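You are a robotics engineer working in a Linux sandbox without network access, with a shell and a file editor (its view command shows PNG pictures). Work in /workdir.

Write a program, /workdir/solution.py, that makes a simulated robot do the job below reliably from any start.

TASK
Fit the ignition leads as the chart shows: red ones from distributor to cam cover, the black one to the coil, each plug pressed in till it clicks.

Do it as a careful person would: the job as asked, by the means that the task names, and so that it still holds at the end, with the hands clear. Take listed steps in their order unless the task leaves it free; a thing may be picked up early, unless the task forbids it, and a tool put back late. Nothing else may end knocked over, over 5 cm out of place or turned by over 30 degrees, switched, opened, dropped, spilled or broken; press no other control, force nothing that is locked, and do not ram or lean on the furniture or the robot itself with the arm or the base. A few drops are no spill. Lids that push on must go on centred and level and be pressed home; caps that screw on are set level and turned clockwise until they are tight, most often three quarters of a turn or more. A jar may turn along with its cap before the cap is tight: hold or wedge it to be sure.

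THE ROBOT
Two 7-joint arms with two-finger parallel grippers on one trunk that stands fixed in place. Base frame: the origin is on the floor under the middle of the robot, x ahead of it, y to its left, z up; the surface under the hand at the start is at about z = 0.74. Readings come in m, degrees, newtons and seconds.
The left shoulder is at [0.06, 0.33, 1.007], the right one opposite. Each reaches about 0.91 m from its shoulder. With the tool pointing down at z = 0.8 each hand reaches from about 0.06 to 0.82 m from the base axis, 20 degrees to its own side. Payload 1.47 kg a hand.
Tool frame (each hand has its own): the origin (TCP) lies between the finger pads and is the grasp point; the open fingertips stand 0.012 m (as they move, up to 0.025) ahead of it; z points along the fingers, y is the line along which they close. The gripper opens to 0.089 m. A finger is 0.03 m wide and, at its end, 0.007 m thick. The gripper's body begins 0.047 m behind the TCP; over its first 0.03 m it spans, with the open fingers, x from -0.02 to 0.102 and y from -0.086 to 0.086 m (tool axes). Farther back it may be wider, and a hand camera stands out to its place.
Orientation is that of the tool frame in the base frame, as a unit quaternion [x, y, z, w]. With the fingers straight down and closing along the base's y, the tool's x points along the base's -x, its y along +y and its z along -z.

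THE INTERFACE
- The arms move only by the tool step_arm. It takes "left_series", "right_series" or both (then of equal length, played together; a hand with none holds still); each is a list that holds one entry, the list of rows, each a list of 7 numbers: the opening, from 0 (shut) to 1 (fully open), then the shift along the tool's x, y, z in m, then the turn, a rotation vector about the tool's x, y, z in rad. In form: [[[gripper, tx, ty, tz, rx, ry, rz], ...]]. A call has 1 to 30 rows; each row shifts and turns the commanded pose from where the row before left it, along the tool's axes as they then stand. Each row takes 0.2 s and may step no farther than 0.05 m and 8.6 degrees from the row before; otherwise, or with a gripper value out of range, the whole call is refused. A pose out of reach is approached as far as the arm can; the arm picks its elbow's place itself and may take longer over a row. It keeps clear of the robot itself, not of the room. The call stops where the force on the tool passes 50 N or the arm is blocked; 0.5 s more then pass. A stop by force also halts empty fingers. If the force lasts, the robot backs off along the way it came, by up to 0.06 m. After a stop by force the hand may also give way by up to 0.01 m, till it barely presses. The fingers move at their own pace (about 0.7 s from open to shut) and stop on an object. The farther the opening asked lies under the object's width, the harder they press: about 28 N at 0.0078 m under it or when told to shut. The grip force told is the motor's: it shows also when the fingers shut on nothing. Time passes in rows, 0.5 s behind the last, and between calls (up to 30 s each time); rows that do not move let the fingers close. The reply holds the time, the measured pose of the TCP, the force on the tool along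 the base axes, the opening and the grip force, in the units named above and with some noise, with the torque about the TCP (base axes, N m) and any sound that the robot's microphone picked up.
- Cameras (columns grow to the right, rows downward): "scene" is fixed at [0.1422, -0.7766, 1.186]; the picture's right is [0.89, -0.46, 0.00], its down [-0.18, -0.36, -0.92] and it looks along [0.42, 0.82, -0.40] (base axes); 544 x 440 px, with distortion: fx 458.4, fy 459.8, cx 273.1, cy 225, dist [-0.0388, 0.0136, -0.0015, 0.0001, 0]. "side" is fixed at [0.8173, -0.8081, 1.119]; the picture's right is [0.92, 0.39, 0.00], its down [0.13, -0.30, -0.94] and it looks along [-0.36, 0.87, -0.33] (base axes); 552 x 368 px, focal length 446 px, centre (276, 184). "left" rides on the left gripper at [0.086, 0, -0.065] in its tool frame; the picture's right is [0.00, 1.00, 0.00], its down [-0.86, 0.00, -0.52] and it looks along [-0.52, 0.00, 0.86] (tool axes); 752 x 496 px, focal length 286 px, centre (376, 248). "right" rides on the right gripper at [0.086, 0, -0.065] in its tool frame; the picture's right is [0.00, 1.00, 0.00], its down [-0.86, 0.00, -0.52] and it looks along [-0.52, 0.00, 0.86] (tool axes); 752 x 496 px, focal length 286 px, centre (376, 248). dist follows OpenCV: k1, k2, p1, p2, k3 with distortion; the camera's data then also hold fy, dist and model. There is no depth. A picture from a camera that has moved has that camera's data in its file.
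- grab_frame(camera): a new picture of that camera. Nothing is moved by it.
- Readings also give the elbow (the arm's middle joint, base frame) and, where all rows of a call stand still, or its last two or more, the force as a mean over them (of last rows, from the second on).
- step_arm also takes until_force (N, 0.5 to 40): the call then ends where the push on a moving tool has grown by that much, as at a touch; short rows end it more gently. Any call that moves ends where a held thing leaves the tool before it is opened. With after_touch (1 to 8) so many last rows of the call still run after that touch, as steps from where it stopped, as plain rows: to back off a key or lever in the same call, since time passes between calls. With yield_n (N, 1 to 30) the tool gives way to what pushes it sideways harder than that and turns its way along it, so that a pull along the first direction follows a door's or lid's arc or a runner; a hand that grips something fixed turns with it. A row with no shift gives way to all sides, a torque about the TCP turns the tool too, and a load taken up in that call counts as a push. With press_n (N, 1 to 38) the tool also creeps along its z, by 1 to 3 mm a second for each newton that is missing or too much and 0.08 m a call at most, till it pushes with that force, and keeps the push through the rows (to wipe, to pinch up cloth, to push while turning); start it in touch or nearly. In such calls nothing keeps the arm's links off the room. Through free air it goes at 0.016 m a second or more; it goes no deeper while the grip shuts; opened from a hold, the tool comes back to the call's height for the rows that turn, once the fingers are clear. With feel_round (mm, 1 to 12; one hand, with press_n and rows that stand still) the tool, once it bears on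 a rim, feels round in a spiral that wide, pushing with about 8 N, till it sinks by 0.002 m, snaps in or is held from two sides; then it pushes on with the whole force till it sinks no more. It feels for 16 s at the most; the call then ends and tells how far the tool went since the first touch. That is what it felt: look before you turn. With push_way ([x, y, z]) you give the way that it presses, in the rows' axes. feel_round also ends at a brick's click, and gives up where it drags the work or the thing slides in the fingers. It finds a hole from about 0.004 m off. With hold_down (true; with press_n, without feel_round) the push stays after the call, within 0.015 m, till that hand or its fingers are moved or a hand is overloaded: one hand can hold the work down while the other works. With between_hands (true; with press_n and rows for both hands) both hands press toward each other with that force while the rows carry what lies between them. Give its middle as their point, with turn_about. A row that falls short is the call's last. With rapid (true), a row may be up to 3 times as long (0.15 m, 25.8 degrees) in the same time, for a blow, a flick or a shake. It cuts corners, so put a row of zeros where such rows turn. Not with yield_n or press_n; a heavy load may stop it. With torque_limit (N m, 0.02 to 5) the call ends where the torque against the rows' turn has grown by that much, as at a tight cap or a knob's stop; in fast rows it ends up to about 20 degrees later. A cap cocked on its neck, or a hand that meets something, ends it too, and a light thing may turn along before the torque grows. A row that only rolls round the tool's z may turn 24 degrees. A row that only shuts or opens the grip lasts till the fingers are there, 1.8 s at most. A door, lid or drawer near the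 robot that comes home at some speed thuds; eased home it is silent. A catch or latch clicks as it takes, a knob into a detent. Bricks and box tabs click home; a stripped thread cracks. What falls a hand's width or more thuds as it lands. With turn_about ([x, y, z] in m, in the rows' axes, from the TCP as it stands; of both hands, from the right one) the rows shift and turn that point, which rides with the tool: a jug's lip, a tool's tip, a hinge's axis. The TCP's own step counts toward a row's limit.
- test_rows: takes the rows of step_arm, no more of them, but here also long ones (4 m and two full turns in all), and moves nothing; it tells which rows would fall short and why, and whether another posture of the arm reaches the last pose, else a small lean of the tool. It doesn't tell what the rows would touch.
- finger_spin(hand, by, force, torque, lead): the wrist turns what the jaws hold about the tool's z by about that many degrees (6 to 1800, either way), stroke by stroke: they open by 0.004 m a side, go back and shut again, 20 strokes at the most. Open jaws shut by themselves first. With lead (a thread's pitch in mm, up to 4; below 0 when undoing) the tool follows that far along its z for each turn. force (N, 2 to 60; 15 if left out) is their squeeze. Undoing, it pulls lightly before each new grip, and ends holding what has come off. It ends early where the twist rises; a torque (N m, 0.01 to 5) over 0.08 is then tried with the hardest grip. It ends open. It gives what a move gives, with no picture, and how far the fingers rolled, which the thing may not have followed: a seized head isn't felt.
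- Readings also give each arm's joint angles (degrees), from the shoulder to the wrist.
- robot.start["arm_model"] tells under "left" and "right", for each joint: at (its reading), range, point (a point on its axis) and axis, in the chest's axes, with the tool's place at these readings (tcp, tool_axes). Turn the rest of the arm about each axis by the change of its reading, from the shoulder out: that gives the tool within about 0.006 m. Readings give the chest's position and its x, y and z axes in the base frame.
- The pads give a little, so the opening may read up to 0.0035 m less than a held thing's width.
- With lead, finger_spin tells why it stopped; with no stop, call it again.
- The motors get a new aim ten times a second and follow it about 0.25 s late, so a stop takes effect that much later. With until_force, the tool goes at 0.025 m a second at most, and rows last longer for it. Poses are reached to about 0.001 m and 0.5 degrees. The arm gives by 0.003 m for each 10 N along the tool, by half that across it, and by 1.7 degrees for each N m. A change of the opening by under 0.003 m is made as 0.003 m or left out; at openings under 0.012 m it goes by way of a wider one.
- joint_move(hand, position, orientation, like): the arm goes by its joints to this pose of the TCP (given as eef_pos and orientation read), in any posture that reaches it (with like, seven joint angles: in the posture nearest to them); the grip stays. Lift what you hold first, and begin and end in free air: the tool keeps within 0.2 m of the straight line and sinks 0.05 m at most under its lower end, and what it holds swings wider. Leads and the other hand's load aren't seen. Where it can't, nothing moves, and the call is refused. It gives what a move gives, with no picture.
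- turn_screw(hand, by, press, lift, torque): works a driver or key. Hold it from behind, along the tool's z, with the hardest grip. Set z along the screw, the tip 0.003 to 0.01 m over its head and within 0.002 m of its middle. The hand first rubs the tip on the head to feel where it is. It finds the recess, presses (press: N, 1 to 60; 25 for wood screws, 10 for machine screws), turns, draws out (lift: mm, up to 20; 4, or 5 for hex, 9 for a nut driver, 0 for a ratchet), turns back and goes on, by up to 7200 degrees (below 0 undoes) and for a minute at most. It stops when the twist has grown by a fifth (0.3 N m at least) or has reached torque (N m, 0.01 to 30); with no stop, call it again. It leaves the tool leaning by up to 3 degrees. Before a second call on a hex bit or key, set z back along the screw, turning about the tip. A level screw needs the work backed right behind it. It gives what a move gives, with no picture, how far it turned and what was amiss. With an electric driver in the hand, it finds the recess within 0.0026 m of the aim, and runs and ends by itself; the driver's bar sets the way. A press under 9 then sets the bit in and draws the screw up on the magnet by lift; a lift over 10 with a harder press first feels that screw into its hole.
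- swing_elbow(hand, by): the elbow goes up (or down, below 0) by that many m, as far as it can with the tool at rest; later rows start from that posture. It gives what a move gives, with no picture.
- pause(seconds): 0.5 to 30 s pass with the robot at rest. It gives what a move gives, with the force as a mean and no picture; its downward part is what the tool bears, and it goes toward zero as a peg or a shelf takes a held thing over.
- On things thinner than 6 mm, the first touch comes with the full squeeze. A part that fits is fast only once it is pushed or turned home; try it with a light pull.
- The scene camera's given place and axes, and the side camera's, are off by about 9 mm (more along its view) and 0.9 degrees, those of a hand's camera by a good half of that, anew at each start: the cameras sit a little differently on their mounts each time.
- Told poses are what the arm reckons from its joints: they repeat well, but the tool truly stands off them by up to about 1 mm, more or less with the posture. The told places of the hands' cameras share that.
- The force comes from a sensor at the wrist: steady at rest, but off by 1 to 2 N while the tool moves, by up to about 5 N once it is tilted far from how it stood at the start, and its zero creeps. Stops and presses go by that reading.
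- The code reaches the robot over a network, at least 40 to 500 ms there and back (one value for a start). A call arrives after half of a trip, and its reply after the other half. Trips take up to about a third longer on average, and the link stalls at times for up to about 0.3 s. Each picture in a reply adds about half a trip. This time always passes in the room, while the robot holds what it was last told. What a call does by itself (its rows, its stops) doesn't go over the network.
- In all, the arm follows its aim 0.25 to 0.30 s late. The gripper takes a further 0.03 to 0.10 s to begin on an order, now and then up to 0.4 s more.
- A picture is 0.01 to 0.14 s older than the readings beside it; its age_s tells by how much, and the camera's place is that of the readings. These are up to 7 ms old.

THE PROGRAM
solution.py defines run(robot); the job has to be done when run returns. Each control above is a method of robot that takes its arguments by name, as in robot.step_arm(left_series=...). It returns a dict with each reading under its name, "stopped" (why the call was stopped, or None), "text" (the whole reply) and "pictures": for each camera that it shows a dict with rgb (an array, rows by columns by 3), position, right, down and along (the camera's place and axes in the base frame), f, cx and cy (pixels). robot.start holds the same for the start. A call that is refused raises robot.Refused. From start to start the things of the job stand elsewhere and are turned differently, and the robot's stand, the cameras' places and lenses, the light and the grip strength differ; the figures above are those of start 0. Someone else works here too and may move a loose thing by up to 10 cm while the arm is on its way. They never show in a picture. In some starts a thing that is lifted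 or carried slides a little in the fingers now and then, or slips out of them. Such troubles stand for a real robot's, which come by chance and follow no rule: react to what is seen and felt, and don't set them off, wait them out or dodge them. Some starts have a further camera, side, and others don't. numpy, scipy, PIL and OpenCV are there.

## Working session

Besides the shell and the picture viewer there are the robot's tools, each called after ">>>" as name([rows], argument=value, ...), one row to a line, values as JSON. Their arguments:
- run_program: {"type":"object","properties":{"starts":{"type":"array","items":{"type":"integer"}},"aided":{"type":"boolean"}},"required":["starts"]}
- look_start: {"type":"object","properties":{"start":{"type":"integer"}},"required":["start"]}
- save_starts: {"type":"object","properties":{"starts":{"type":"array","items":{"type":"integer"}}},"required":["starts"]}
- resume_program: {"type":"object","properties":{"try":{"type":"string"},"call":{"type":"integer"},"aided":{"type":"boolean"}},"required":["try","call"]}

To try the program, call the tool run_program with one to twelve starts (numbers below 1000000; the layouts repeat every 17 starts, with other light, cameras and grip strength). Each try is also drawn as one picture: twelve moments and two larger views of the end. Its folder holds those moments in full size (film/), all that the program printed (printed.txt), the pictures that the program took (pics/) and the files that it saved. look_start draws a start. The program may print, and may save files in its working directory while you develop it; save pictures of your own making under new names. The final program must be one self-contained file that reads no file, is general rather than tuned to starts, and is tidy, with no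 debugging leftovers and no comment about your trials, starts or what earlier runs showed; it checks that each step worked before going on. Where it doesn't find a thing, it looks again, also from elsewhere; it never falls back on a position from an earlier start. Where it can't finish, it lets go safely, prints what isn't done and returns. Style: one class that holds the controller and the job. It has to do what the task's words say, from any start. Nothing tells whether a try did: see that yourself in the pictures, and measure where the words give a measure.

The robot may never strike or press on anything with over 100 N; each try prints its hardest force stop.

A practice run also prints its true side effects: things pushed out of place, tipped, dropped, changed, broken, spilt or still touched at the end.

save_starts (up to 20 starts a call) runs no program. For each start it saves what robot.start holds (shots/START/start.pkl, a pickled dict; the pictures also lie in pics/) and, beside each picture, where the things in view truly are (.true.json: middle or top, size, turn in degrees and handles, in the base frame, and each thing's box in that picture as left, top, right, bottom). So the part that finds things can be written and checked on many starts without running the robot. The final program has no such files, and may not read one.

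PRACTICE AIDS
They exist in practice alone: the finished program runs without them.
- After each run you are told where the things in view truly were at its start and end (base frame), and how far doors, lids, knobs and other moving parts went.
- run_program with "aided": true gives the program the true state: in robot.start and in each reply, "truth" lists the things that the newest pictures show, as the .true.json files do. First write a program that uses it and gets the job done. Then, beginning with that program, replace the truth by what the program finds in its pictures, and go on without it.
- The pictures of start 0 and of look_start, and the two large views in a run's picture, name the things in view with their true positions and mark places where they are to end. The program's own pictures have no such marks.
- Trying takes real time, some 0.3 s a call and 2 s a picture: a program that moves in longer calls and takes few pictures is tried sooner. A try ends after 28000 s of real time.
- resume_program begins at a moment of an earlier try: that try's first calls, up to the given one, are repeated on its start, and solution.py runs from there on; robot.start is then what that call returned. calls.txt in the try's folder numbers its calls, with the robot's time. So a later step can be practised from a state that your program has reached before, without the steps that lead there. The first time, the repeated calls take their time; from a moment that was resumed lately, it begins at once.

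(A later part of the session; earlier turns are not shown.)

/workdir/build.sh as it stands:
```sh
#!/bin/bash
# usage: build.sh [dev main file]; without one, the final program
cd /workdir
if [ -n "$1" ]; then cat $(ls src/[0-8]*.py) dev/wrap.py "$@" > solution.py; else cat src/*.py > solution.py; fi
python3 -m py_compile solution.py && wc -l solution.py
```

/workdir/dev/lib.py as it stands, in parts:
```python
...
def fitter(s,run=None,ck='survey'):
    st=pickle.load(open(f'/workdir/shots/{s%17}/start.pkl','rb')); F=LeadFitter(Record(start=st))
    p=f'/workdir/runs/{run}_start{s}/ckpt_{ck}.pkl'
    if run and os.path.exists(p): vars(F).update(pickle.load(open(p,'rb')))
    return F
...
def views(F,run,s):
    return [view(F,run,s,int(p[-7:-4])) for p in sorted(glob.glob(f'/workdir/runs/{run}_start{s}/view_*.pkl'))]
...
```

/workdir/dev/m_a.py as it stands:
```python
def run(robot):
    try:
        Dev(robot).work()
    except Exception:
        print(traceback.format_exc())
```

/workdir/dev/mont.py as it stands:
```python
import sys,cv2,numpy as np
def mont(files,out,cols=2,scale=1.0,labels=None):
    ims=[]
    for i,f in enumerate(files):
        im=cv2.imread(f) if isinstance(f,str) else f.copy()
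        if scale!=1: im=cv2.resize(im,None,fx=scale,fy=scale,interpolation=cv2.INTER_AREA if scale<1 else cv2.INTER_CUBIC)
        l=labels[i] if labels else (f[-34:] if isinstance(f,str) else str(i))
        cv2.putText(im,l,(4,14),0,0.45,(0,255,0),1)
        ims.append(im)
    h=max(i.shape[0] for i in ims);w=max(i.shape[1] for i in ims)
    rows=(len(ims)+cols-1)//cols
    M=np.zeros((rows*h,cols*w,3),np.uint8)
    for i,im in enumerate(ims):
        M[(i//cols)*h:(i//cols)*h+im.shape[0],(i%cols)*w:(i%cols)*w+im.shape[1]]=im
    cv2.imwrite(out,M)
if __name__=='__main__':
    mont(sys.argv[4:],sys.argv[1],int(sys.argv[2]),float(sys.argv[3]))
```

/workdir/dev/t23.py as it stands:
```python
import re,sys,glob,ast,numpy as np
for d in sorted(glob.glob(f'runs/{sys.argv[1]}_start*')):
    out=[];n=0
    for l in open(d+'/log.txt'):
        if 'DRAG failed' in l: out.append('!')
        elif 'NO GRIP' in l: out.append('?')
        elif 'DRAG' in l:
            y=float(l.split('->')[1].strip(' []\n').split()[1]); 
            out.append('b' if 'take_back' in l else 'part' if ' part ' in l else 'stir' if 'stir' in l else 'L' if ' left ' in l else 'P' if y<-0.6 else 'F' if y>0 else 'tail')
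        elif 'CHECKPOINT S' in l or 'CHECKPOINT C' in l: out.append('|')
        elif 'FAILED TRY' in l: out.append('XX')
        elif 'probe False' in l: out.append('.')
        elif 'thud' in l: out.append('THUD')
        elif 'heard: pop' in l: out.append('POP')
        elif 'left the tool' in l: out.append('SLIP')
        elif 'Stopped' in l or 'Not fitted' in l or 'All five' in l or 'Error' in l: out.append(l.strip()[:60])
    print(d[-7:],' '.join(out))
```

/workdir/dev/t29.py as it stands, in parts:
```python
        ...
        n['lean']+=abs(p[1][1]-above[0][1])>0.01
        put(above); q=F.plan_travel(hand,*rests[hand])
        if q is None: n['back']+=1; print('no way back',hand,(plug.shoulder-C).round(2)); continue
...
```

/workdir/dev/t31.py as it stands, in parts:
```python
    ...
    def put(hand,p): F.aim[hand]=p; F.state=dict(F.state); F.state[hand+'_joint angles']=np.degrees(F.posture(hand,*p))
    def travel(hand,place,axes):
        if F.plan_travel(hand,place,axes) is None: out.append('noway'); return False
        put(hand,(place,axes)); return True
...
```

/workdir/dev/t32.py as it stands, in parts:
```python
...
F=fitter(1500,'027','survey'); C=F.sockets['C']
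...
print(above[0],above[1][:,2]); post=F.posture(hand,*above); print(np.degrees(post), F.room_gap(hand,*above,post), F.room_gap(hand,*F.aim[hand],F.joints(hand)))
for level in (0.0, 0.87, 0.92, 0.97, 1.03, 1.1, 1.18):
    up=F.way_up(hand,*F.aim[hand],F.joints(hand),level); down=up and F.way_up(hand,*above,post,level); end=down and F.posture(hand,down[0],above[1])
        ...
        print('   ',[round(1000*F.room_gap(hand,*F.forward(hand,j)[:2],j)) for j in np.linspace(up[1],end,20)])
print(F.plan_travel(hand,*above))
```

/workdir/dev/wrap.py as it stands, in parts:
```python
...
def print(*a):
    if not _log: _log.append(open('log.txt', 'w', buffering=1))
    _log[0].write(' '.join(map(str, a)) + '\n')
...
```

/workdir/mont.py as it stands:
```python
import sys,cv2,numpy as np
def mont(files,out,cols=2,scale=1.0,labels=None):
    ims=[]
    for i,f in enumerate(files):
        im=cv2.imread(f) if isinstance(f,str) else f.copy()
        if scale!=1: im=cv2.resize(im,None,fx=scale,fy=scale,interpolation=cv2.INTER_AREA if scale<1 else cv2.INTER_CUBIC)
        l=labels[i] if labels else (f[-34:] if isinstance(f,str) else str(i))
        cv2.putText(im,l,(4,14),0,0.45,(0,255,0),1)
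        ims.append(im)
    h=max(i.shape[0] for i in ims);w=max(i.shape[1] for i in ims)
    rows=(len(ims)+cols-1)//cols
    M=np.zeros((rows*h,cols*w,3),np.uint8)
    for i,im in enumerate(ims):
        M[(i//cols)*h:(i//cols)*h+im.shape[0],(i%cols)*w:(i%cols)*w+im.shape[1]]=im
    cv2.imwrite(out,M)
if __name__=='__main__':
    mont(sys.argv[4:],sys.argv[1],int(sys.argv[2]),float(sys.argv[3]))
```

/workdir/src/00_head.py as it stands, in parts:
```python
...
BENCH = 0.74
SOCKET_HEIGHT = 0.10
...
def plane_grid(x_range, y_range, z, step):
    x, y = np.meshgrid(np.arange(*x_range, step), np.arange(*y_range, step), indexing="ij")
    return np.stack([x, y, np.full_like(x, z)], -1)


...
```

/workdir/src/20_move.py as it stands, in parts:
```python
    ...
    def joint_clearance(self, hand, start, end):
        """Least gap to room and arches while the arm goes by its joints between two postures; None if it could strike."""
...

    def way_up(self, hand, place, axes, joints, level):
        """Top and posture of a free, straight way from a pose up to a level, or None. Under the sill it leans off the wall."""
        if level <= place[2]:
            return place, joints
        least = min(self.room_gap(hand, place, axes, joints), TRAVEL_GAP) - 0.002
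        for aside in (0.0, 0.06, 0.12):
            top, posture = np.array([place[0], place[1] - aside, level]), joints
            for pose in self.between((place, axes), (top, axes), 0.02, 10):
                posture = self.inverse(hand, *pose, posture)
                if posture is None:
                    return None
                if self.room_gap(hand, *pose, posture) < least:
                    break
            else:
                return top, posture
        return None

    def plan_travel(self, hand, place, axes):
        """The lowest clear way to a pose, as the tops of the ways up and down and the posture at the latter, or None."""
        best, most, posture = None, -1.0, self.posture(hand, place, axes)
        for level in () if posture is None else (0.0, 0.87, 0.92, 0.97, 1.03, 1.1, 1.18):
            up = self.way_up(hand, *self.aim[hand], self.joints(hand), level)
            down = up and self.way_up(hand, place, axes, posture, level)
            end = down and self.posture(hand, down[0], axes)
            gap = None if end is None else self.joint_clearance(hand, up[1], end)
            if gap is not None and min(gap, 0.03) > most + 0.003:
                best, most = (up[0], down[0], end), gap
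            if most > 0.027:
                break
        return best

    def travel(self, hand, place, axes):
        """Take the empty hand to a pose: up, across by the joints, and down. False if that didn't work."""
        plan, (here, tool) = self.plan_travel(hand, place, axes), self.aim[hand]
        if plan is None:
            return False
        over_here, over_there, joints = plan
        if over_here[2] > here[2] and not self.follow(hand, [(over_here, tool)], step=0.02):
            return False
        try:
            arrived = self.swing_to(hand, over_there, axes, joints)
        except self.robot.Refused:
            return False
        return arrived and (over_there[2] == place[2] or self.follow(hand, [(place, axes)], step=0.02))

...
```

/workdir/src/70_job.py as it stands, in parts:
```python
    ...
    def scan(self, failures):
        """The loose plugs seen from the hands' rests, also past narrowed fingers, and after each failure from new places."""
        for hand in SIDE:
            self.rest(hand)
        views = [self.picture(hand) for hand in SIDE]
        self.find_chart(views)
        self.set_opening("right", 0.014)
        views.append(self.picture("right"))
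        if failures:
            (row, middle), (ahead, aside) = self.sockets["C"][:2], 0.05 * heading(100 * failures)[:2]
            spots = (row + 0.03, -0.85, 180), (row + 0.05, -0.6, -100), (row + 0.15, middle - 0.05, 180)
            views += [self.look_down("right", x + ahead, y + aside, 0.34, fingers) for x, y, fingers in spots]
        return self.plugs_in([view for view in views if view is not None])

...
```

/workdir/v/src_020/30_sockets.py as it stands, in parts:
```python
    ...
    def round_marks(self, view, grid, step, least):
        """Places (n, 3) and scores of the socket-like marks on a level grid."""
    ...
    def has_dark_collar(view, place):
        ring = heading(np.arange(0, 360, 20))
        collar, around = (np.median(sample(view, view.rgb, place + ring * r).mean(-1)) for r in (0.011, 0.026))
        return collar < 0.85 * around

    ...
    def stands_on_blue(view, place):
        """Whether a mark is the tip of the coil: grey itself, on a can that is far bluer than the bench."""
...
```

```bash
cd /workdir && python3 - <<'EOF'
p='src/20_move.py'; s=open(p).read()
s=s.replace('''    def way_up(self, hand, place, axes, joints, level):
''','''    def way_up(self, hand, place, axes, joints, level, farthest):
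''')
s=s.replace('''top, posture = np.array([place[0], place[1] - aside, level]), joints''','''top, posture = np.array([min(place[0], farthest), place[1] - aside, level]), joints''')
old=s[s.index('    def plan_travel('):s.index('    def travel(')]
new='''    def plan_travel(self, hand, place, axes, nearer):
        """The lowest clear way to a pose, as the tops of the ways up and down and the posture at the latter, or None.

        The way across stays that much nearer the robot than the farther of its two ends.
        """
        best, most, posture = None, -1.0, self.posture(hand, place, axes)
        farthest = max(place[0], self.aim[hand][0][0]) - nearer
        for level in () if posture is None else (0.0, 0.87, 0.92, 0.97, 1.03, 1.1, 1.18):
            up = self.way_up(hand, *self.aim[hand], self.joints(hand), level, farthest)
            down = up and self.way_up(hand, place, axes, posture, level, farthest)
            end = down and self.posture(hand, down[0], axes)
            gap = None if end is None else self.joint_clearance(hand, up[1], end)
            if gap is not None and min(gap, 0.03) > most + 0.003:
                best, most = (up[0], down[0], end), gap
            if most > 0.027:
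                break
        return best

'''
s=s.replace(old,new)
s=s.replace('''        plan, (here, tool) = self.plan_travel(hand, place, axes), self.aim[hand]
        if plan is None:
            return False
        over_here, over_there, joints = plan
''','''        plan = self.plan_travel(hand, place, axes, 0.0) or self.plan_travel(hand, place, axes, 0.1)
        if plan is None:
            return False
        (over_here, over_there, joints), (here, tool) = plan, self.aim[hand]
''')
open(p,'w').write(s)
p='src/70_job.py'; s=open(p).read()
s=s.replace("(row + 0.15, middle - 0.05, 180)","(row + 0.19, middle - 0.09, 180)")
open(p,'w').write(s)
s=open('dev/t32.py').read()
s=s[:s.index('for level in')]+'''print(F.plan_travel(hand,*above,0),F.plan_travel(hand,*above,0.1))
rest=F.aim[hand]; F.aim[hand]=above; F.state['right_joint angles']=np.degrees(post)
print(F.plan_travel(hand,*rest,0),F.plan_travel(hand,*rest,0.1))
'''
open('dev/t32.py','w').write(s)
s=open('dev/t31.py').read().replace('F.plan_travel(hand,place,axes)','F.plan_travel(hand,place,axes,0)'); open('dev/t31.py','w').write(s)
s=open('dev/t29.py').read().replace('F.plan_travel(hand,*above)','F.plan_travel(hand,*above,0)').replace('F.plan_travel(hand,*rests[hand])','F.plan_travel(hand,*rests[hand],0)'); open('dev/t29.py','w').write(s)
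EOF
python3 dev/t32.py; python3 dev/t31.py
```

```text
namespace(middle=array([0.7477, 0.025 , 0.742 ]), facing=array([-0.9877,  0.1564, -0.    ])) ['left', 'right', 'right', 'right', 'right', 'right']
[ 0.7981 -0.2867  0.8167] [ 0.2376 -0.246  -0.9397]
[  7.8244  56.5574  -0.8641  60.6486 -19.4028  52.2164  63.9771] 0.0066030300395306454 0.13667352692929133
None (array([ 0.5297, -0.1534,  0.9799]), array([ 0.6981, -0.2867,  0.87  ]), array([ 0.153 ,  0.5309, -0.0156,  1.6746, -0.3991,  0.7658,  1.2093]))
None (array([ 0.6981, -0.2867,  0.87  ]), array([ 0.5297, -0.1534,  0.9799]), array([ 0.3986, -0.1814, -0.0011,  2.3913, -0.4602,  0.4667,  0.7619]))
1515 0 [] []
1515 1 [] [[0.49, -0.8], [0.51, -0.56], [0.65, -0.09]]
1515 2 [] [[0.45, -0.87], [0.47, -0.62], [0.61, -0.16]]
1515 3 [] [[0.52, -0.89], [0.54, -0.65], [0.68, -0.19]]
1515 4 [] [[0.53, -0.82], [0.56, -0.57], [0.69, -0.11]]
1515 5 [] [[0.46, -0.82], [0.48, -0.57]]
1510 0 [] []
1510 1 [] [[0.35, -0.8], [0.36, -0.55], [0.51, -0.14]]
1510 2 [] [[0.31, -0.86], [0.32, -0.61], [0.47, -0.21]]
1510 3 [] [[0.38, -0.89], [0.39, -0.64], [0.54, -0.23]]
1510 4 [] [[0.39, -0.81], [0.41, -0.56], [0.55, -0.16]]
1510 5 [] [[0.32, -0.81], [0.33, -0.56]]
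1507 0 [] []
1507 1 [] [[0.44, -0.8], [0.46, -0.55], [0.6, -0.14]]
1507 2 [] [[0.4, -0.86], [0.42, -0.62], [0.56, -0.21]]
1507 3 [] [[0.47, -0.89], [0.49, -0.65], [0.63, -0.23]]
1507 4 [] [[0.49, -0.81], [0.5, -0.57], [0.65, -0.16]]
1507 5 [] [[0.41, -0.81], [0.43, -0.57]]
1509 0 [] []
1509 1 [] [[0.4, -0.81], [0.42, -0.55], [0.56, -0.1]]
1509 2 [] [[0.36, -0.87], [0.38, -0.61], [0.52, -0.17]]
1509 3 [] [[0.43, -0.9], [0.45, -0.64], [0.59, -0.19]]
1509 4 [] [[0.44, -0.82], [0.46, -0.56], [0.6, -0.12]]
1509 5 [] [[0.37, -0.82], [0.39, -0.56], [0.53, -0.12]]
1502 0 [] []
1502 1 [] [[0.49, -0.8], [0.51, -0.55], [0.65, -0.14]]
1502 2 [] [[0.45, -0.86], [0.47, -0.62], [0.61, -0.21]]
1502 3 [] [[0.53, -0.89], [0.54, -0.64], [0.69, -0.24]]
1502 4 [] [[0.54, -0.82], [0.56, -0.57], [0.7, -0.16]]
1502 5 [] [[0.46, -0.82], [0.48, -0.57], [0.62, -0.16]]
```

```bash
cd /workdir && ./build.sh dev/m_a.py && rm -rf v/src_028 && cp -r src v/src_028
```

```text
1611 solution.py
```

>>> run_program(starts=[1515,1513,1514,1516,1518,1521,1523,1532,1527,1529,1519,1525], aided=true)

```text
start 1515: the program ran to its end; ended at 1374 s after 1054 calls; force stops 0; side effects: none; picture: runs/028_start1515/film.png
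truly, at the start (base frame, m): red ignition lead middle [0.634, -0.002, 0.749]; red plug middle [0.78, 0.258, 0.753], turned -104.0 degrees; red plug middle [0.576, -0.29, 0.748], turned -174.0 degrees; red ignition lead middle [0.55, 0.135, 0.744]; red plug middle [0.555, 0.436, 0.748], turned -173.0 degrees; red plug middle [0.521, -0.166, 0.748], turned 177.0 degrees; red ignition lead middle [0.738, -0.083, 0.749]; red plug middle [0.735, 0.215, 0.749], turned 6.0 degrees; red plug middle [0.809, -0.375, 0.749], turned -142.0 degrees; red ignition lead middle [0.694, 0.143, 0.744]; red plug middle [0.711, 0.442, 0.748], turned -174.0 degrees; red plug middle [0.663, -0.157, 0.748], turned -179.0 degrees; black ignition lead middle [0.76, -0.033, 0.745]; black plug middle [0.725, 0.136, 0.748], turned -168.0 degrees; black plug middle [0.799, -0.202, 0.748], turned 10.0 degrees
truly, at the end (base frame, m): red ignition lead middle [0.477, 0.017, 1.006]; red plug middle [0.477, 0.1, 0.851], turned -165.0 degrees; red plug middle [0.492, -0.077, 0.851], turned -12.0 degrees; red ignition lead middle [0.456, 0.154, 0.981]; red plug middle [0.478, 0.34, 0.851], turned -165.0 degrees; red plug middle [0.448, -0.033, 0.851], turned -15.0 degrees; red ignition lead middle [0.456, 0.091, 0.988]; red plug middle [0.478, 0.26, 0.851], turned -163.0 degrees; red plug middle [0.448, -0.077, 0.851], turned -19.0 degrees; red ignition lead middle [0.473, 0.067, 1.003]; red plug middle [0.478, 0.18, 0.851], turned -165.0 degrees; red plug middle [0.492, -0.033, 0.851], turned -16.0 degrees; black ignition lead middle [0.467, -0.124, 0.941]; black plug middle [0.47, -0.055, 0.851], turned -147.0 degrees; black plug middle [0.47, -0.195, 0.851], turned -47.0 degrees; ignition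 chart middle [0.899, 0.104, 0.904], turned -78.0 degrees

start 1513: the program ran to its end; ended at 1166 s after 831 calls; force stops 0; side effects: none; picture: runs/028_start1513/film.png
truly, at the start (base frame, m): red ignition lead middle [0.649, -0.081, 0.755]; red plug middle [0.743, 0.207, 0.749], turned 164.0 degrees; red plug middle [0.575, -0.374, 0.748], turned -12.0 degrees; red ignition lead middle [0.547, 0.122, 0.744]; red plug middle [0.521, 0.423, 0.748], turned -2.0 degrees; red plug middle [0.572, -0.181, 0.748], turned 2.0 degrees; red ignition lead middle [0.532, 0.038, 0.744]; red plug middle [0.501, 0.339, 0.748], turned -141.0 degrees; red plug middle [0.562, -0.264, 0.748], turned -2.0 degrees; red ignition lead middle [0.634, 0.026, 0.744]; red plug middle [0.642, 0.329, 0.748], turned 175.0 degrees; red plug middle [0.632, -0.277, 0.748], turned 0.0 degrees; black ignition lead middle [0.705, -0.1, 0.744]; black plug middle [0.688, 0.072, 0.748], turned -174.0 degrees; black plug middle [0.724, -0.272, 0.748], turned 4.0 degrees
truly, at the end (base frame, m): red ignition lead middle [0.427, 0.025, 1.003]; red plug middle [0.428, 0.13, 0.851], turned -163.0 degrees; red plug middle [0.442, -0.084, 0.851], turned -15.0 degrees; red ignition lead middle [0.407, 0.042, 0.988]; red plug middle [0.428, 0.21, 0.851], turned -163.0 degrees; red plug middle [0.398, -0.127, 0.851], turned -15.0 degrees; red ignition lead middle [0.432, -0.041, 1.004]; red plug middle [0.428, 0.05, 0.851], turned -163.0 degrees; red plug middle [0.442, -0.127, 0.851], turned -20.0 degrees; red ignition lead middle [0.407, 0.103, 0.981]; red plug middle [0.428, 0.29, 0.851], turned -162.0 degrees; red plug middle [0.398, -0.083, 0.851], turned -19.0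 degrees; black ignition lead middle [0.415, -0.174, 0.941]; black plug middle [0.419, -0.105, 0.851], turned -151.0 degrees; black plug middle [0.42, -0.245, 0.851], turned -44.0 degrees

start 1514: the program ran to its end; ended at 990 s after 850 calls; force stops 0; side effects: none; picture: runs/028_start1514/film.png
truly, at the start (base frame, m): red ignition lead middle [0.471, -0.025, 0.748]; red plug middle [0.469, 0.277, 0.748], turned 1.0 degrees; red plug middle [0.483, -0.328, 0.748], turned -175.0 degrees; red ignition lead middle [0.472, 0.099, 0.748]; red plug middle [0.528, 0.395, 0.748], turned 166.0 degrees; red plug middle [0.436, -0.202, 0.748], turned -10.0 degrees; red ignition lead middle [0.547, -0.045, 0.744]; red plug middle [0.562, 0.258, 0.748], turned -158.0 degrees; red plug middle [0.532, -0.348, 0.748], turned -10.0 degrees; red ignition lead middle [0.654, 0.032, 0.745]; red plug middle [0.653, 0.334, 0.748], turned 0.0 degrees; red plug middle [0.644, -0.272, 0.748], turned 176.0 degrees; black ignition lead middle [0.616, -0.05, 0.744]; black plug middle [0.628, 0.123, 0.748], turned -166.0 degrees; black plug middle [0.606, -0.222, 0.748], turned -159.0 degrees; ignition chart middle [0.747, -0.017, 0.904], turned -93.0 degrees
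truly, at the end (base frame, m): red ignition lead middle [0.383, -0.034, 1.006]; red plug middle [0.378, 0.05, 0.851], turned -172.0 degrees; red plug middle [0.392, -0.127, 0.851], turned -15.0 degrees; red ignition lead middle [0.377, 0.027, 1.003]; red plug middle [0.378, 0.13, 0.851], turned -164.0 degrees; red plug middle [0.392, -0.083, 0.851], turned -28.0 degrees; red ignition lead middle [0.356, 0.041, 0.988]; red plug middle [0.378, 0.21, 0.851], turned -163.0 degrees; red plug middle [0.348, -0.127, 0.851], turned -20.0 degrees; red ignition lead middle [0.355, 0.103, 0.981]; red plug middle [0.378, 0.29, 0.851], turned -167.0 degrees; red plug middle [0.348, -0.083, 0.851], turned -15.0 degrees; black ignition lead middle [0.367, -0.173, 0.941]; black plug middle [0.37, -0.104, 0.851], turned -148.0 degrees; black plug middle [0.37, -0.245, 0.851], turned -59.0 degrees; ignition chart middle [0.747, -0.017, 0.904], turned -93.0 degrees

start 1516: the program ran to its end; ended at 1106 s after 792 calls; force stops 0; side effects: none; picture: runs/028_start1516/film.png
truly, at the start (base frame, m): red ignition lead middle [0.517, -0.016, 0.747]; red plug middle [0.63, 0.254, 0.759], turned 38.0 degrees; red plug middle [0.517, -0.311, 0.748], turned -166.0 degrees; red ignition lead middle [0.641, -0.048, 0.748]; red plug middle [0.657, 0.254, 0.749], turned -14.0 degrees; red plug middle [0.602, -0.348, 0.748], turned 173.0 degrees; red ignition lead middle [0.529, 0.109, 0.744]; red plug middle [0.536, 0.411, 0.748], turned -7.0 degrees; red plug middle [0.501, -0.191, 0.748], turned -13.0 degrees; red ignition lead middle [0.636, -0.012, 0.744]; red plug middle [0.631, 0.29, 0.748], turned 176.0 degrees; red plug middle [0.67, -0.313,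 0.748], turned 7.0 degrees; black ignition lead middle [0.684, -0.013, 0.744]; black plug middle [0.679, 0.16, 0.748], turned -19.0 degrees; black plug middle [0.708, -0.184, 0.748], turned -158.0 degrees; ignition chart middle [0.803, -0.039, 0.904], turned -85.0 degrees
truly, at the end (base frame, m): red ignition lead middle [0.435, -0.033, 1.006]; red plug middle [0.428, 0.05, 0.851], turned -164.0 degrees; red plug middle [0.442, -0.127, 0.851], turned -16.0 degrees; red ignition lead middle [0.415, 0.041, 0.989]; red plug middle [0.428, 0.21, 0.851], turned 11.0 degrees; red plug middle [0.398, -0.127, 0.851], turned 169.0 degrees; red ignition lead middle [0.429, 0.019, 1.002]; red plug middle [0.428, 0.13, 0.851], turned -164.0 degrees; red plug middle [0.442, -0.083, 0.851], turned -21.0 degrees; red ignition lead middle [0.405, 0.102, 0.981]; red plug middle [0.428, 0.29, 0.851], turned -154.0 degrees; red plug middle [0.398, -0.083, 0.851], turned -19.0 degrees; black ignition lead middle [0.416, -0.174, 0.941]; black plug middle [0.42, -0.105, 0.851], turned -154.0 degrees; black plug middle [0.42, -0.245, 0.851], turned -43.0 degrees; ignition chart middle [0.803, -0.039, 0.904], turned -85.0 degrees

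start 1518: the program ran to its end; ended at 1316 s after 1109 calls; force stops 0; side effects: none; picture: runs/028_start1518/film.png
truly, at the start (base frame, m): red ignition lead middle [0.563, 0.075, 0.744]; red plug middle [0.556, 0.378, 0.748], turned -2.0 degrees; red plug middle [0.57, -0.228, 0.748], turned -1.0 degrees; red ignition lead middle [0.657, -0.069, 0.748]; red plug middle [0.698, 0.229, 0.748], turned 171.0 degrees; red plug middle [0.61, -0.368, 0.748], turned 175.0 degrees; red ignition lead middle [0.671, -0.036, 0.744]; red plug middle [0.628, 0.263, 0.748], turned 0.0 degrees; red plug middle [0.727, -0.334, 0.748], turned 6.0 degrees; red ignition lead middle [0.686, 0.115, 0.747]; red plug middle [0.684, 0.414, 0.748], turned 11.0 degrees; red plug middle [0.656, -0.185, 0.748], turned -175.0 degrees; black ignition lead middle [0.739, -0.072, 0.744]; black plug middle [0.714, 0.099, 0.748], turned -146.0 degrees; black plug middle [0.765, -0.243, 0.748], turned -156.0 degrees
truly, at the end (base frame, m): red ignition lead middle [0.447, -0.036, 0.984]; red plug middle [0.479, 0.05, 0.851], turned -165.0 degrees; red plug middle [0.492, -0.127, 0.851], turned -9.0 degrees; red ignition lead middle [0.426, 0.038, 0.984]; red plug middle [0.478, 0.21, 0.851], turned -179.0 degrees; red plug middle [0.447, -0.126, 0.851], turned -11.0 degrees; red ignition lead middle [0.435, 0.106, 0.975]; red plug middle [0.478, 0.29, 0.851], turned -166.0 degrees; red plug middle [0.448, -0.083, 0.851], turned -18.0 degrees; red ignition lead middle [0.444, 0.01, 0.994]; red plug middle [0.478, 0.131, 0.851], turned -163.0 degrees; red plug middle [0.492, -0.083, 0.851], turned -23.0 degrees; black ignition lead middle [0.466, -0.174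, 0.941]; black plug middle [0.47, -0.105, 0.851], turned -136.0 degrees; black plug middle [0.47, -0.245, 0.851], turned -49.0 degrees; ignition chart middle [0.857, 0.102, 0.904], turned -84.0 degrees

start 1521: the program ran to its end; ended at 1149 s after 894 calls; force stops 0; side effects: none; picture: runs/028_start1521/film.png
truly, at the start (base frame, m): red ignition lead middle [0.432, -0.013, 0.744]; red plug middle [0.447, 0.289, 0.748], turned -6.0 degrees; red plug middle [0.416, -0.316, 0.748], turned -5.0 degrees; red ignition lead middle [0.472, 0.102, 0.744]; red plug middle [0.48, 0.405, 0.748], turned -8.0 degrees; red plug middle [0.462, -0.201, 0.748], turned -5.0 degrees; red ignition lead middle [0.507, -0.009, 0.744]; red plug middle [0.488, 0.293, 0.748], turned -152.0 degrees; red plug middle [0.524, -0.312, 0.748], turned -4.0 degrees; red ignition lead middle [0.602, -0.045, 0.746]; red plug middle [0.597, 0.256, 0.748], turned -172.0 degrees; red plug middle [0.59, -0.348, 0.748], turned 0.0 degrees; black ignition lead middle [0.591, -0.053, 0.744]; black plug middle [0.545, 0.113, 0.748], turned -135.0 degrees; black plug middle [0.64, -0.22, 0.748], turned -134.0 degrees; ignition chart middle [0.778, -0.082, 0.904], turned -106.0 degrees
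truly, at the end (base frame, m): red ignition lead middle [0.331, -0.034, 1.006]; red plug middle [0.328, 0.05, 0.851], turned -160.0 degrees; red plug middle [0.341, -0.127, 0.851], turned -18.0 degrees; red ignition lead middle [0.325, 0.026, 1.002]; red plug middle [0.328, 0.13, 0.851], turned -162.0 degrees; red plug middle [0.342, -0.083, 0.851], turned -19.0 degrees; red ignition lead middle [0.304, 0.041, 0.988]; red plug middle [0.327, 0.21, 0.851], turned -165.0 degrees; red plug middle [0.298, -0.127, 0.851], turned -17.0 degrees; red ignition lead middle [0.303, 0.103, 0.981]; red plug middle [0.327, 0.29, 0.851], turned -164.0 degrees; red plug middle [0.298, -0.083, 0.851], turned -19.0 degrees; black ignition lead middle [0.316, -0.175, 0.941]; black plug middle [0.32, -0.105, 0.851], turned -148.0 degrees; black plug middle [0.32, -0.245, 0.851], turned -46.0 degrees

start 1523: the program ran to its end; ended at 26 s after 18 calls; force stops 0; side effects: none; picture: runs/028_start1523/film.png
truly, at the start (base frame, m): red ignition lead middle [0.398, 0.098, 0.744]; red plug middle [0.404, 0.401, 0.748], turned -5.0 degrees; red plug middle [0.392, -0.205, 0.748], turned -4.0 degrees; red ignition lead middle [0.469, 0.065, 0.744]; red plug middle [0.468, 0.368, 0.748], turned -6.0 degrees; red plug middle [0.469, -0.238, 0.748], turned -3.0 degrees; red ignition lead middle [0.547, 0.038, 0.744]; red plug middle [0.565, 0.34, 0.748], turned -178.0 degrees; red plug middle [0.527, -0.264, 0.748], turned -11.0 degrees; red ignition lead middle [0.611, 0.061, 0.744]; red plug middle [0.606, 0.363, 0.748], turned -1.0 degrees; red plug middle [0.608, -0.242, 0.748], turned -179.0 degrees; black ignition lead middle [0.579, -0.043, 0.744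]; black plug middle [0.571, 0.13, 0.748], turned -172.0 degrees; black plug middle [0.571, -0.216, 0.748], turned -23.0 degrees
truly, at the end (base frame, m): red ignition lead middle [0.398, 0.098, 0.744]; red plug middle [0.404, 0.401, 0.748], turned -5.0 degrees; red plug middle [0.392, -0.205, 0.748], turned -4.0 degrees; red ignition lead middle [0.469, 0.065, 0.744]; red plug middle [0.468, 0.368, 0.748], turned -6.0 degrees; red plug middle [0.469, -0.238, 0.748], turned -3.0 degrees; red ignition lead middle [0.547, 0.038, 0.744]; red plug middle [0.565, 0.34, 0.748], turned -178.0 degrees; red plug middle [0.527, -0.264, 0.748], turned -11.0 degrees; red ignition lead middle [0.611, 0.061, 0.744]; red plug middle [0.606, 0.363, 0.748], turned -1.0 degrees; red plug middle [0.608, -0.242, 0.748], turned -179.0 degrees; black ignition lead middle [0.579, -0.043, 0.744]; black plug middle [0.571, 0.13, 0.748], turned -172.0 degrees; black plug middle [0.571, -0.216, 0.748], turned -23.0 degrees; ignition chart middle [0.773, 0.076, 0.904], turned -100.0 degrees

start 1532: the program ran to its end; ended at 1034 s after 886 calls; force stops 0; side effects: none; picture: runs/028_start1532/film.png
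truly, at the start (base frame, m): red ignition lead middle [0.634, -0.002, 0.749]; red plug middle [0.78, 0.258, 0.753], turned -104.0 degrees; red plug middle [0.576, -0.29, 0.748], turned -174.0 degrees; red ignition lead middle [0.55, 0.135, 0.744]; red plug middle [0.555, 0.436, 0.748], turned -173.0 degrees; red plug middle [0.521, -0.166, 0.748], turned 177.0 degrees; red ignition lead middle [0.738, -0.083, 0.749]; red plug middle [0.735, 0.215, 0.749], turned 6.0 degrees; red plug middle [0.809, -0.375, 0.749], turned -142.0 degrees; red ignition lead middle [0.694, 0.143, 0.744]; red plug middle [0.711, 0.442, 0.748], turned -174.0 degrees; red plug middle [0.663, -0.157, 0.748], turned -179.0 degrees; black ignition lead middle [0.76, -0.033, 0.745]; black plug middle [0.725, 0.136, 0.748], turned -168.0 degrees; black plug middle [0.799, -0.202, 0.748], turned 10.0 degrees
truly, at the end (base frame, m): red ignition lead middle [0.48, 0.016, 1.006]; red plug middle [0.478, 0.1, 0.851], turned -163.0 degrees; red plug middle [0.491, -0.077, 0.851], turned -16.0 degrees; red ignition lead middle [0.461, 0.092, 0.988]; red plug middle [0.478, 0.26, 0.851], turned -167.0 degrees; red plug middle [0.448, -0.077, 0.851], turned -10.0 degrees; red ignition lead middle [0.464, 0.154, 0.982]; red plug middle [0.478, 0.34, 0.851], turned 13.0 degrees; red plug middle [0.448, -0.033, 0.851], turned 167.0 degrees; red ignition lead middle [0.476, 0.07, 1.003]; red plug middle [0.478, 0.18, 0.851], turned -163.0 degrees; red plug middle [0.492, -0.033, 0.851], turned -18.0 degrees; black ignition lead middle [0.465, -0.123, 0.941]; black plug middle [0.47, -0.055, 0.851], turned -150.0 degrees; black plug middle [0.47, -0.195, 0.852], turned -47.0 degrees; ignition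 chart middle [0.899, 0.104, 0.904], turned -78.0 degrees

start 1527: the program ran to its end; ended at 1076 s after 899 calls; force stops 0; side effects: none; picture: runs/028_start1527/film.png
truly, at the start (base frame, m): red ignition lead middle [0.457, -0.074, 0.744]; red plug middle [0.421, 0.227, 0.748], turned 5.0 degrees; red plug middle [0.493, -0.374, 0.748], turned -168.0 degrees; red ignition lead middle [0.399, 0.096, 0.744]; red plug middle [0.386, 0.399, 0.748], turned -172.0 degrees; red plug middle [0.403, -0.207, 0.748], turned -178.0 degrees; red ignition lead middle [0.597, -0.066, 0.744]; red plug middle [0.56, 0.232, 0.748], turned 14.0 degrees; red plug middle [0.589, -0.367, 0.748], turned 177.0 degrees; red ignition lead middle [0.558, 0.079, 0.75]; red plug middle [0.509, 0.374, 0.748], turned 178.0 degrees; red plug middle [0.65, -0.209, 0.749], turned -31.0 degrees; black ignition lead middle [0.534, -0.119, 0.749]; black plug middle [0.645, 0.013, 0.749], turned -40.0 degrees; black plug middle [0.409, -0.239, 0.748], turned 132.0 degrees
truly, at the end (base frame, m): red ignition lead middle [0.325, 0.027, 1.004]; red plug middle [0.328, 0.13, 0.851], turned -166.0 degrees; red plug middle [0.342, -0.083, 0.851], turned -14.0 degrees; red ignition lead middle [0.33, -0.036, 1.004]; red plug middle [0.328, 0.05, 0.851], turned -164.0 degrees; red plug middle [0.341, -0.127, 0.851], turned -18.0 degrees; red ignition lead middle [0.305, 0.04, 0.988]; red plug middle [0.328, 0.21, 0.851], turned -165.0 degrees; red plug middle [0.298, -0.127, 0.851], turned -14.0 degrees; red ignition lead middle [0.306, 0.103, 0.981]; red plug middle [0.328, 0.29, 0.851], turned -165.0 degrees; red plug middle [0.298, -0.083, 0.851], turned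 -16.0 degrees; black ignition lead middle [0.318, -0.174, 0.941]; black plug middle [0.32, -0.105, 0.851], turned -148.0 degrees; black plug middle [0.32, -0.245, 0.851], turned -45.0 degrees; ignition chart middle [0.741, 0.055, 0.904], turned -96.0 degrees

start 1529: the program ran to its end; ended at 1443 s after 1057 calls; force stops 0; side effects: none; picture: runs/028_start1529/film.png
truly, at the start (base frame, m): red ignition lead middle [0.551, -0.049, 0.746]; red plug middle [0.544, 0.252, 0.748], turned 5.0 degrees; red plug middle [0.546, -0.351, 0.748], turned 175.0 degrees; red ignition lead middle [0.543, 0.025, 0.749]; red plug middle [0.562, 0.327, 0.749], turned -13.0 degrees; red plug middle [0.528, -0.278, 0.748], turned 179.0 degrees; red ignition lead middle [0.619, -0.071, 0.744]; red plug middle [0.599, 0.23, 0.748], turned -169.0 degrees; red plug middle [0.604, -0.373, 0.748], turned 177.0 degrees; red ignition lead middle [0.658, 0.08, 0.744]; red plug middle [0.637, 0.382, 0.748], turned -169.0 degrees; red plug middle [0.674, -0.222, 0.748], turned -174.0 degrees; black ignition lead middle [0.703, -0.151, 0.744]; black plug middle [0.715, 0.022, 0.748], turned -174.0 degrees; black plug middle [0.693, -0.324, 0.748], turned -158.0 degrees
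truly, at the end (base frame, m): red ignition lead middle [0.474, -0.033, 1.006]; red plug middle [0.478, 0.05, 0.851], turned -164.0 degrees; red plug middle [0.491, -0.127, 0.851], turned -20.0 degrees; red ignition lead middle [0.469, 0.028, 1.002]; red plug middle [0.478, 0.131, 0.851], turned -166.0 degrees; red plug middle [0.491, -0.083, 0.851], turned -14.0 degrees; red ignition lead middle [0.452, 0.041, 0.988]; red plug middle [0.478, 0.21, 0.851], turned -164.0 degrees; red plug middle [0.448, -0.127, 0.851], turned -20.0 degrees; red ignition lead middle [0.453, 0.103, 0.981]; red plug middle [0.478, 0.29, 0.851], turned -162.0 degrees; red plug middle [0.448, -0.083, 0.851], turned -19.0 degrees; black ignition lead middle [0.465, -0.174, 0.941]; black plug middle [0.47, -0.105, 0.851], turned -151.0 degrees; black plug middle [0.47, -0.245, 0.851], turned -44.0 degrees; ignition chart middle [0.908, 0.032, 0.904], turned -102.0 degrees

start 1519: the program ran to its end; ended at 1591 s after 1067 calls; force stops 0; side effects: none; picture: runs/028_start1519/film.png
truly, at the start (base frame, m): red ignition lead middle [0.54, -0.087, 0.746]; red plug middle [0.561, 0.213, 0.748], turned -177.0 degrees; red plug middle [0.486, -0.384, 0.748], turned -14.0 degrees; red ignition lead middle [0.555, 0.016, 0.749]; red plug middle [0.549, 0.317, 0.748], turned -6.0 degrees; red plug middle [0.546, -0.285, 0.748], turned -6.0 degrees; red ignition lead middle [0.571, 0.134, 0.751]; red plug middle [0.591, 0.435, 0.748], turned -5.0 degrees; red plug middle [0.585, -0.166, 0.749], turned -166.0 degrees; red ignition lead middle [0.783, -0.042, 0.745]; red plug middle [0.814, 0.259, 0.748], turned -7.0 degrees; red plug middle [0.753, -0.344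, 0.748], turned 175.0 degrees; black ignition lead middle [0.722, -0.09, 0.744]; black plug middle [0.753, 0.08, 0.748], turned 180.0 degrees; black plug middle [0.691, -0.261, 0.748], turned -165.0 degrees
truly, at the end (base frame, m): red ignition lead middle [0.479, -0.033, 1.006]; red plug middle [0.478, 0.05, 0.851], turned -165.0 degrees; red plug middle [0.492, -0.127, 0.851], turned -8.0 degrees; red ignition lead middle [0.473, 0.027, 1.002]; red plug middle [0.478, 0.131, 0.851], turned -163.0 degrees; red plug middle [0.492, -0.083, 0.851], turned -21.0 degrees; red ignition lead middle [0.459, 0.044, 0.99]; red plug middle [0.478, 0.21, 0.851], turned 5.0 degrees; red plug middle [0.448, -0.127, 0.852], turned 176.0 degrees; red ignition lead middle [0.455, 0.103, 0.981]; red plug middle [0.478, 0.29, 0.851], turned -163.0 degrees; red plug middle [0.448, -0.083, 0.851], turned -23.0 degrees; black ignition lead middle [0.467, -0.174, 0.941]; black plug middle [0.47, -0.105, 0.851], turned -148.0 degrees; black plug middle [0.47, -0.245, 0.851], turned -48.0 degrees

start 1525: the program ran to its end; ended at 1134 s after 858 calls; force stops 0; side effects: none; picture: runs/028_start1525/film.png
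truly, at the start (base frame, m): red ignition lead middle [0.564, -0.073, 0.744]; red plug middle [0.508, 0.224, 0.748], turned 8.0 degrees; red plug middle [0.625, -0.37, 0.748], turned -1.0 degrees; red ignition lead middle [0.571, 0.09, 0.746]; red plug middle [0.568, 0.391, 0.748], turned -175.0 degrees; red plug middle [0.521, -0.207, 0.749], turned -92.0 degrees; red ignition lead middle [0.666, -0.026, 0.744]; red plug middle [0.67, 0.276, 0.748], turned -11.0 degrees; red plug middle [0.662, -0.33, 0.748], turned -5.0 degrees; red ignition lead middle [0.606, -0.025, 0.746]; red plug middle [0.627, 0.276, 0.748], turned -3.0 degrees; red plug middle [0.531, -0.315, 0.748], turned 164.0 degrees; black ignition lead middle [0.688, -0.028, 0.744]; black plug middle [0.681, 0.144, 0.748], turned -13.0 degrees; black plug middle [0.708, -0.2, 0.748], turned -164.0 degrees
truly, at the end (base frame, m): red ignition lead middle [0.406, 0.044, 0.989]; red plug middle [0.428, 0.21, 0.851], turned -156.0 degrees; red plug middle [0.398, -0.127, 0.851], turned -15.0 degrees; red ignition lead middle [0.425, 0.023, 1.002]; red plug middle [0.428, 0.131, 0.851], turned -152.0 degrees; red plug middle [0.442, -0.083, 0.851], turned -18.0 degrees; red ignition lead middle [0.404, 0.103, 0.981]; red plug middle [0.428, 0.29, 0.851], turned -166.0 degrees; red plug middle [0.398, -0.083, 0.851], turned -21.0 degrees; red ignition lead middle [0.431, -0.044, 1.005]; red plug middle [0.428, 0.05, 0.851], turned -166.0 degrees; red plug middle [0.442, -0.127, 0.851], turned -26.0 degrees; black ignition lead middle [0.416, -0.174, 0.941]; black plug middle [0.42, -0.105, 0.851], turned -151.0 degrees; black plug middle [0.42, -0.245, 0.851], turned -44.0 degrees; ignition chart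 middle [0.811, 0.104, 0.904], turned -97.0 degrees
```

```bash
cd /workdir && python3 dev/t23.py 028; grep "NEAR\|travel.*False\|leant\|blocked\|passed its limit" runs/028_*/log.txt | cut -c1-200 | head -30; cut -c1-220 runs/028_start1523/log.txt
```

```text
art1513 P P P b b b P P L | F L | F L | F L | F L | All five leads are fitted.
art1514 P b b b P P P tail L | F L | F L | F L | F L | All five leads are fitted.
art1515 P b b b P b ! b ! b ! b ! b ! b ! b ! b ! b b b P P tail L SLIP L | F L | F L | F L | F L | All five leads are fitted.
art1516 P P P b P . | F L | F L | F L | F L | All five leads are fitted.
art1518 P P b b P b P L | F ! F L part . | F L tail L XX tail L | F L | F L tail L . . | All five leads are fitted.
art1519 P b ? b ! b ! b ! b b b P P P L tail L | F L | F L tail L . . | F L | F L tail L . | All five leads are fitted.
art1521 P P P b b P b P b b b L | F L | F L | F L | F L | All five leads are fitted.
art1523 Stopped: the sockets were not found Not fitted: red lead T1 to S1, red lead T2 to S2, black lead
art1525 P b ! P P b P P L | F L | F L | F L | F L | All five leads are fitted.
art1527 P P b b ! b ! b ! b b b P b P | F L | F L | F L . | F L | All five leads are fitted.
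art1529 P b b b b ! b P P P P tail L . | F L part | F L tail L . . . | F L | F L tail L | All five leads are fitted.
art1532 P b b ! P b P P F L . | F L | F L | F L | F L | All five leads are fitted.
runs/028_start1515/log.txt:[388 t=558] NEAR right 1.9 [ 0.529 -0.158  0.769] ['take', 'shut_on', 'shut_on', 'shift']
runs/028_start1515/log.txt:[409 t=585] NEAR left 3.6 [0.571 0.297 0.77 ] ['take', 'shut_on', 'shut_on', 'shift']
runs/028_start1532/log.txt:[164 t=220] NEAR right 1.3 [ 0.528 -0.158  0.769] ['take', 'shut_on', 'shut_on', 'shift']
[2 t=4] pic 1 left 
[4 t=7] pic 2 right 
[6 t=9] pic 3 left 
[8 t=12] pic 4 right 
[10 t=15] pic 5 left 
[12 t=16] pic 6 right 
[14 t=20] pic 7 right 
[16 t=25] pic 8 left 
[18 t=26] pic 9 right 
Stopped: the sockets were not found
Not fitted: red lead T1 to S1, red lead T2 to S2, black lead C to coil, red lead T3 to S3, red lead T4 to S4
```

```bash
cd /workdir && python3 mont.py /tmp/m.png 2 1 runs/028_start1523/view_003.png runs/028_start1523/view_004.png runs/028_start1523/view_005.png runs/028_start1523/view_006.png
cat > dev/t33.py <<'EOF'
exec(open('/workdir/dev/lib.py').read())
F=fitter(1523); vs=views(F,'028',1523)
grid = plane_grid((0.18, 0.66), (-0.45, 0.5), BENCH + SOCKET_HEIGHT, 0.001)
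for v in vs:
    pl,sc=F.round_marks(v,grid,0.001,0.6)
    k=(np.abs(pl[:,0]-0.32)<0.05)&(pl[:,1]>-0.3)&(pl[:,1]<0.36)
    print(v.number,v.hand,v.place.round(2),len(pl))
    print('   ',[(round(p[0],3),round(p[1],3),round(float(s),2),'B' if F.stands_on_blue(v,p) else '','D' if F.has_dark_collar(v,p) else '') for p,s in zip(pl[k].tolist(),sc[k]) if s>0.66])
EOF
python3 dev/t33.py | sed "s/'//g; s/, /,/g"
```

```text
1 left [0.4  0.32 1.12] 15
    [(0.293,-0.0,0.71,,D),(0.316,-0.024,0.91,,),(0.325,0.141,0.86,,D),(0.326,0.225,0.86,,D),(0.326,0.31,0.86,,D),(0.339,-0.001,0.91,,)]
2 right [ 0.4  -0.45  1.12] 9
    [(0.344,-0.247,0.79,,D)]
3 left [0.4  0.24 1.08] 20
    [(0.291,-0.045,0.75,,),(0.291,0.002,0.96,,),(0.315,-0.022,0.85,,),(0.324,-0.046,0.75,,),(0.325,0.145,0.8,,D),(0.325,0.231,0.84,,D),(0.326,0.316,0.92,,D),(0.338,-0.045,0.91,,),(0.338,0.002,0.91,,)]
4 right [ 0.4  -0.12  1.08] 17
    [(0.292,0.076,0.73,,),(0.303,-0.02,0.89,,),(0.324,-0.138,0.78,B,D),(0.334,0.157,0.97,,D),(0.346,-0.163,0.74,,),(0.346,-0.102,0.85,,),(0.346,-0.069,0.71,,),(0.347,-0.02,0.89,,),(0.368,0.117,0.71,,)]
5 left [0.48 0.24 1.08] 16
    [(0.287,-0.043,0.78,,),(0.31,-0.02,0.78,,D),(0.32,0.145,0.75,,D),(0.32,0.231,0.85,,D),(0.321,0.316,0.87,,D),(0.333,-0.043,0.92,,),(0.333,0.003,0.81,,),(0.339,0.002,0.71,,),(0.355,0.001,0.82,,)]
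6 right [ 0.48 -0.12  1.08] 17
    [(0.304,-0.02,0.93,,),(0.325,-0.138,0.81,B,D),(0.326,0.002,0.84,,D),(0.334,0.155,0.96,,D),(0.347,-0.02,0.88,,),(0.368,-0.163,0.88,,),(0.369,-0.103,0.87,,)]
7 right [ 0.4  -0.18  1.08] 18
    [(0.293,0.065,0.83,,),(0.298,0.047,0.69,,D),(0.308,0.05,0.71,,),(0.325,-0.138,0.72,B,D),(0.346,-0.18,0.81,,),(0.346,-0.119,0.7,,),(0.347,-0.02,0.81,,),(0.347,0.024,0.72,,),(0.369,0.115,0.75,,)]
8 left [0.48 0.3  1.08] 16
    [(0.287,-0.0,0.94,,),(0.32,0.227,0.94,,D),(0.32,0.312,0.82,,D),(0.333,-0.001,0.87,,),(0.336,0.005,0.69,,),(0.356,0.002,0.77,,),(0.36,-0.014,0.67,,D)]
9 right [ 0.48 -0.18  1.08] 11
    [(0.325,-0.137,0.76,B,D),(0.369,-0.179,0.75,,D),(0.369,-0.118,0.78,,)]
```

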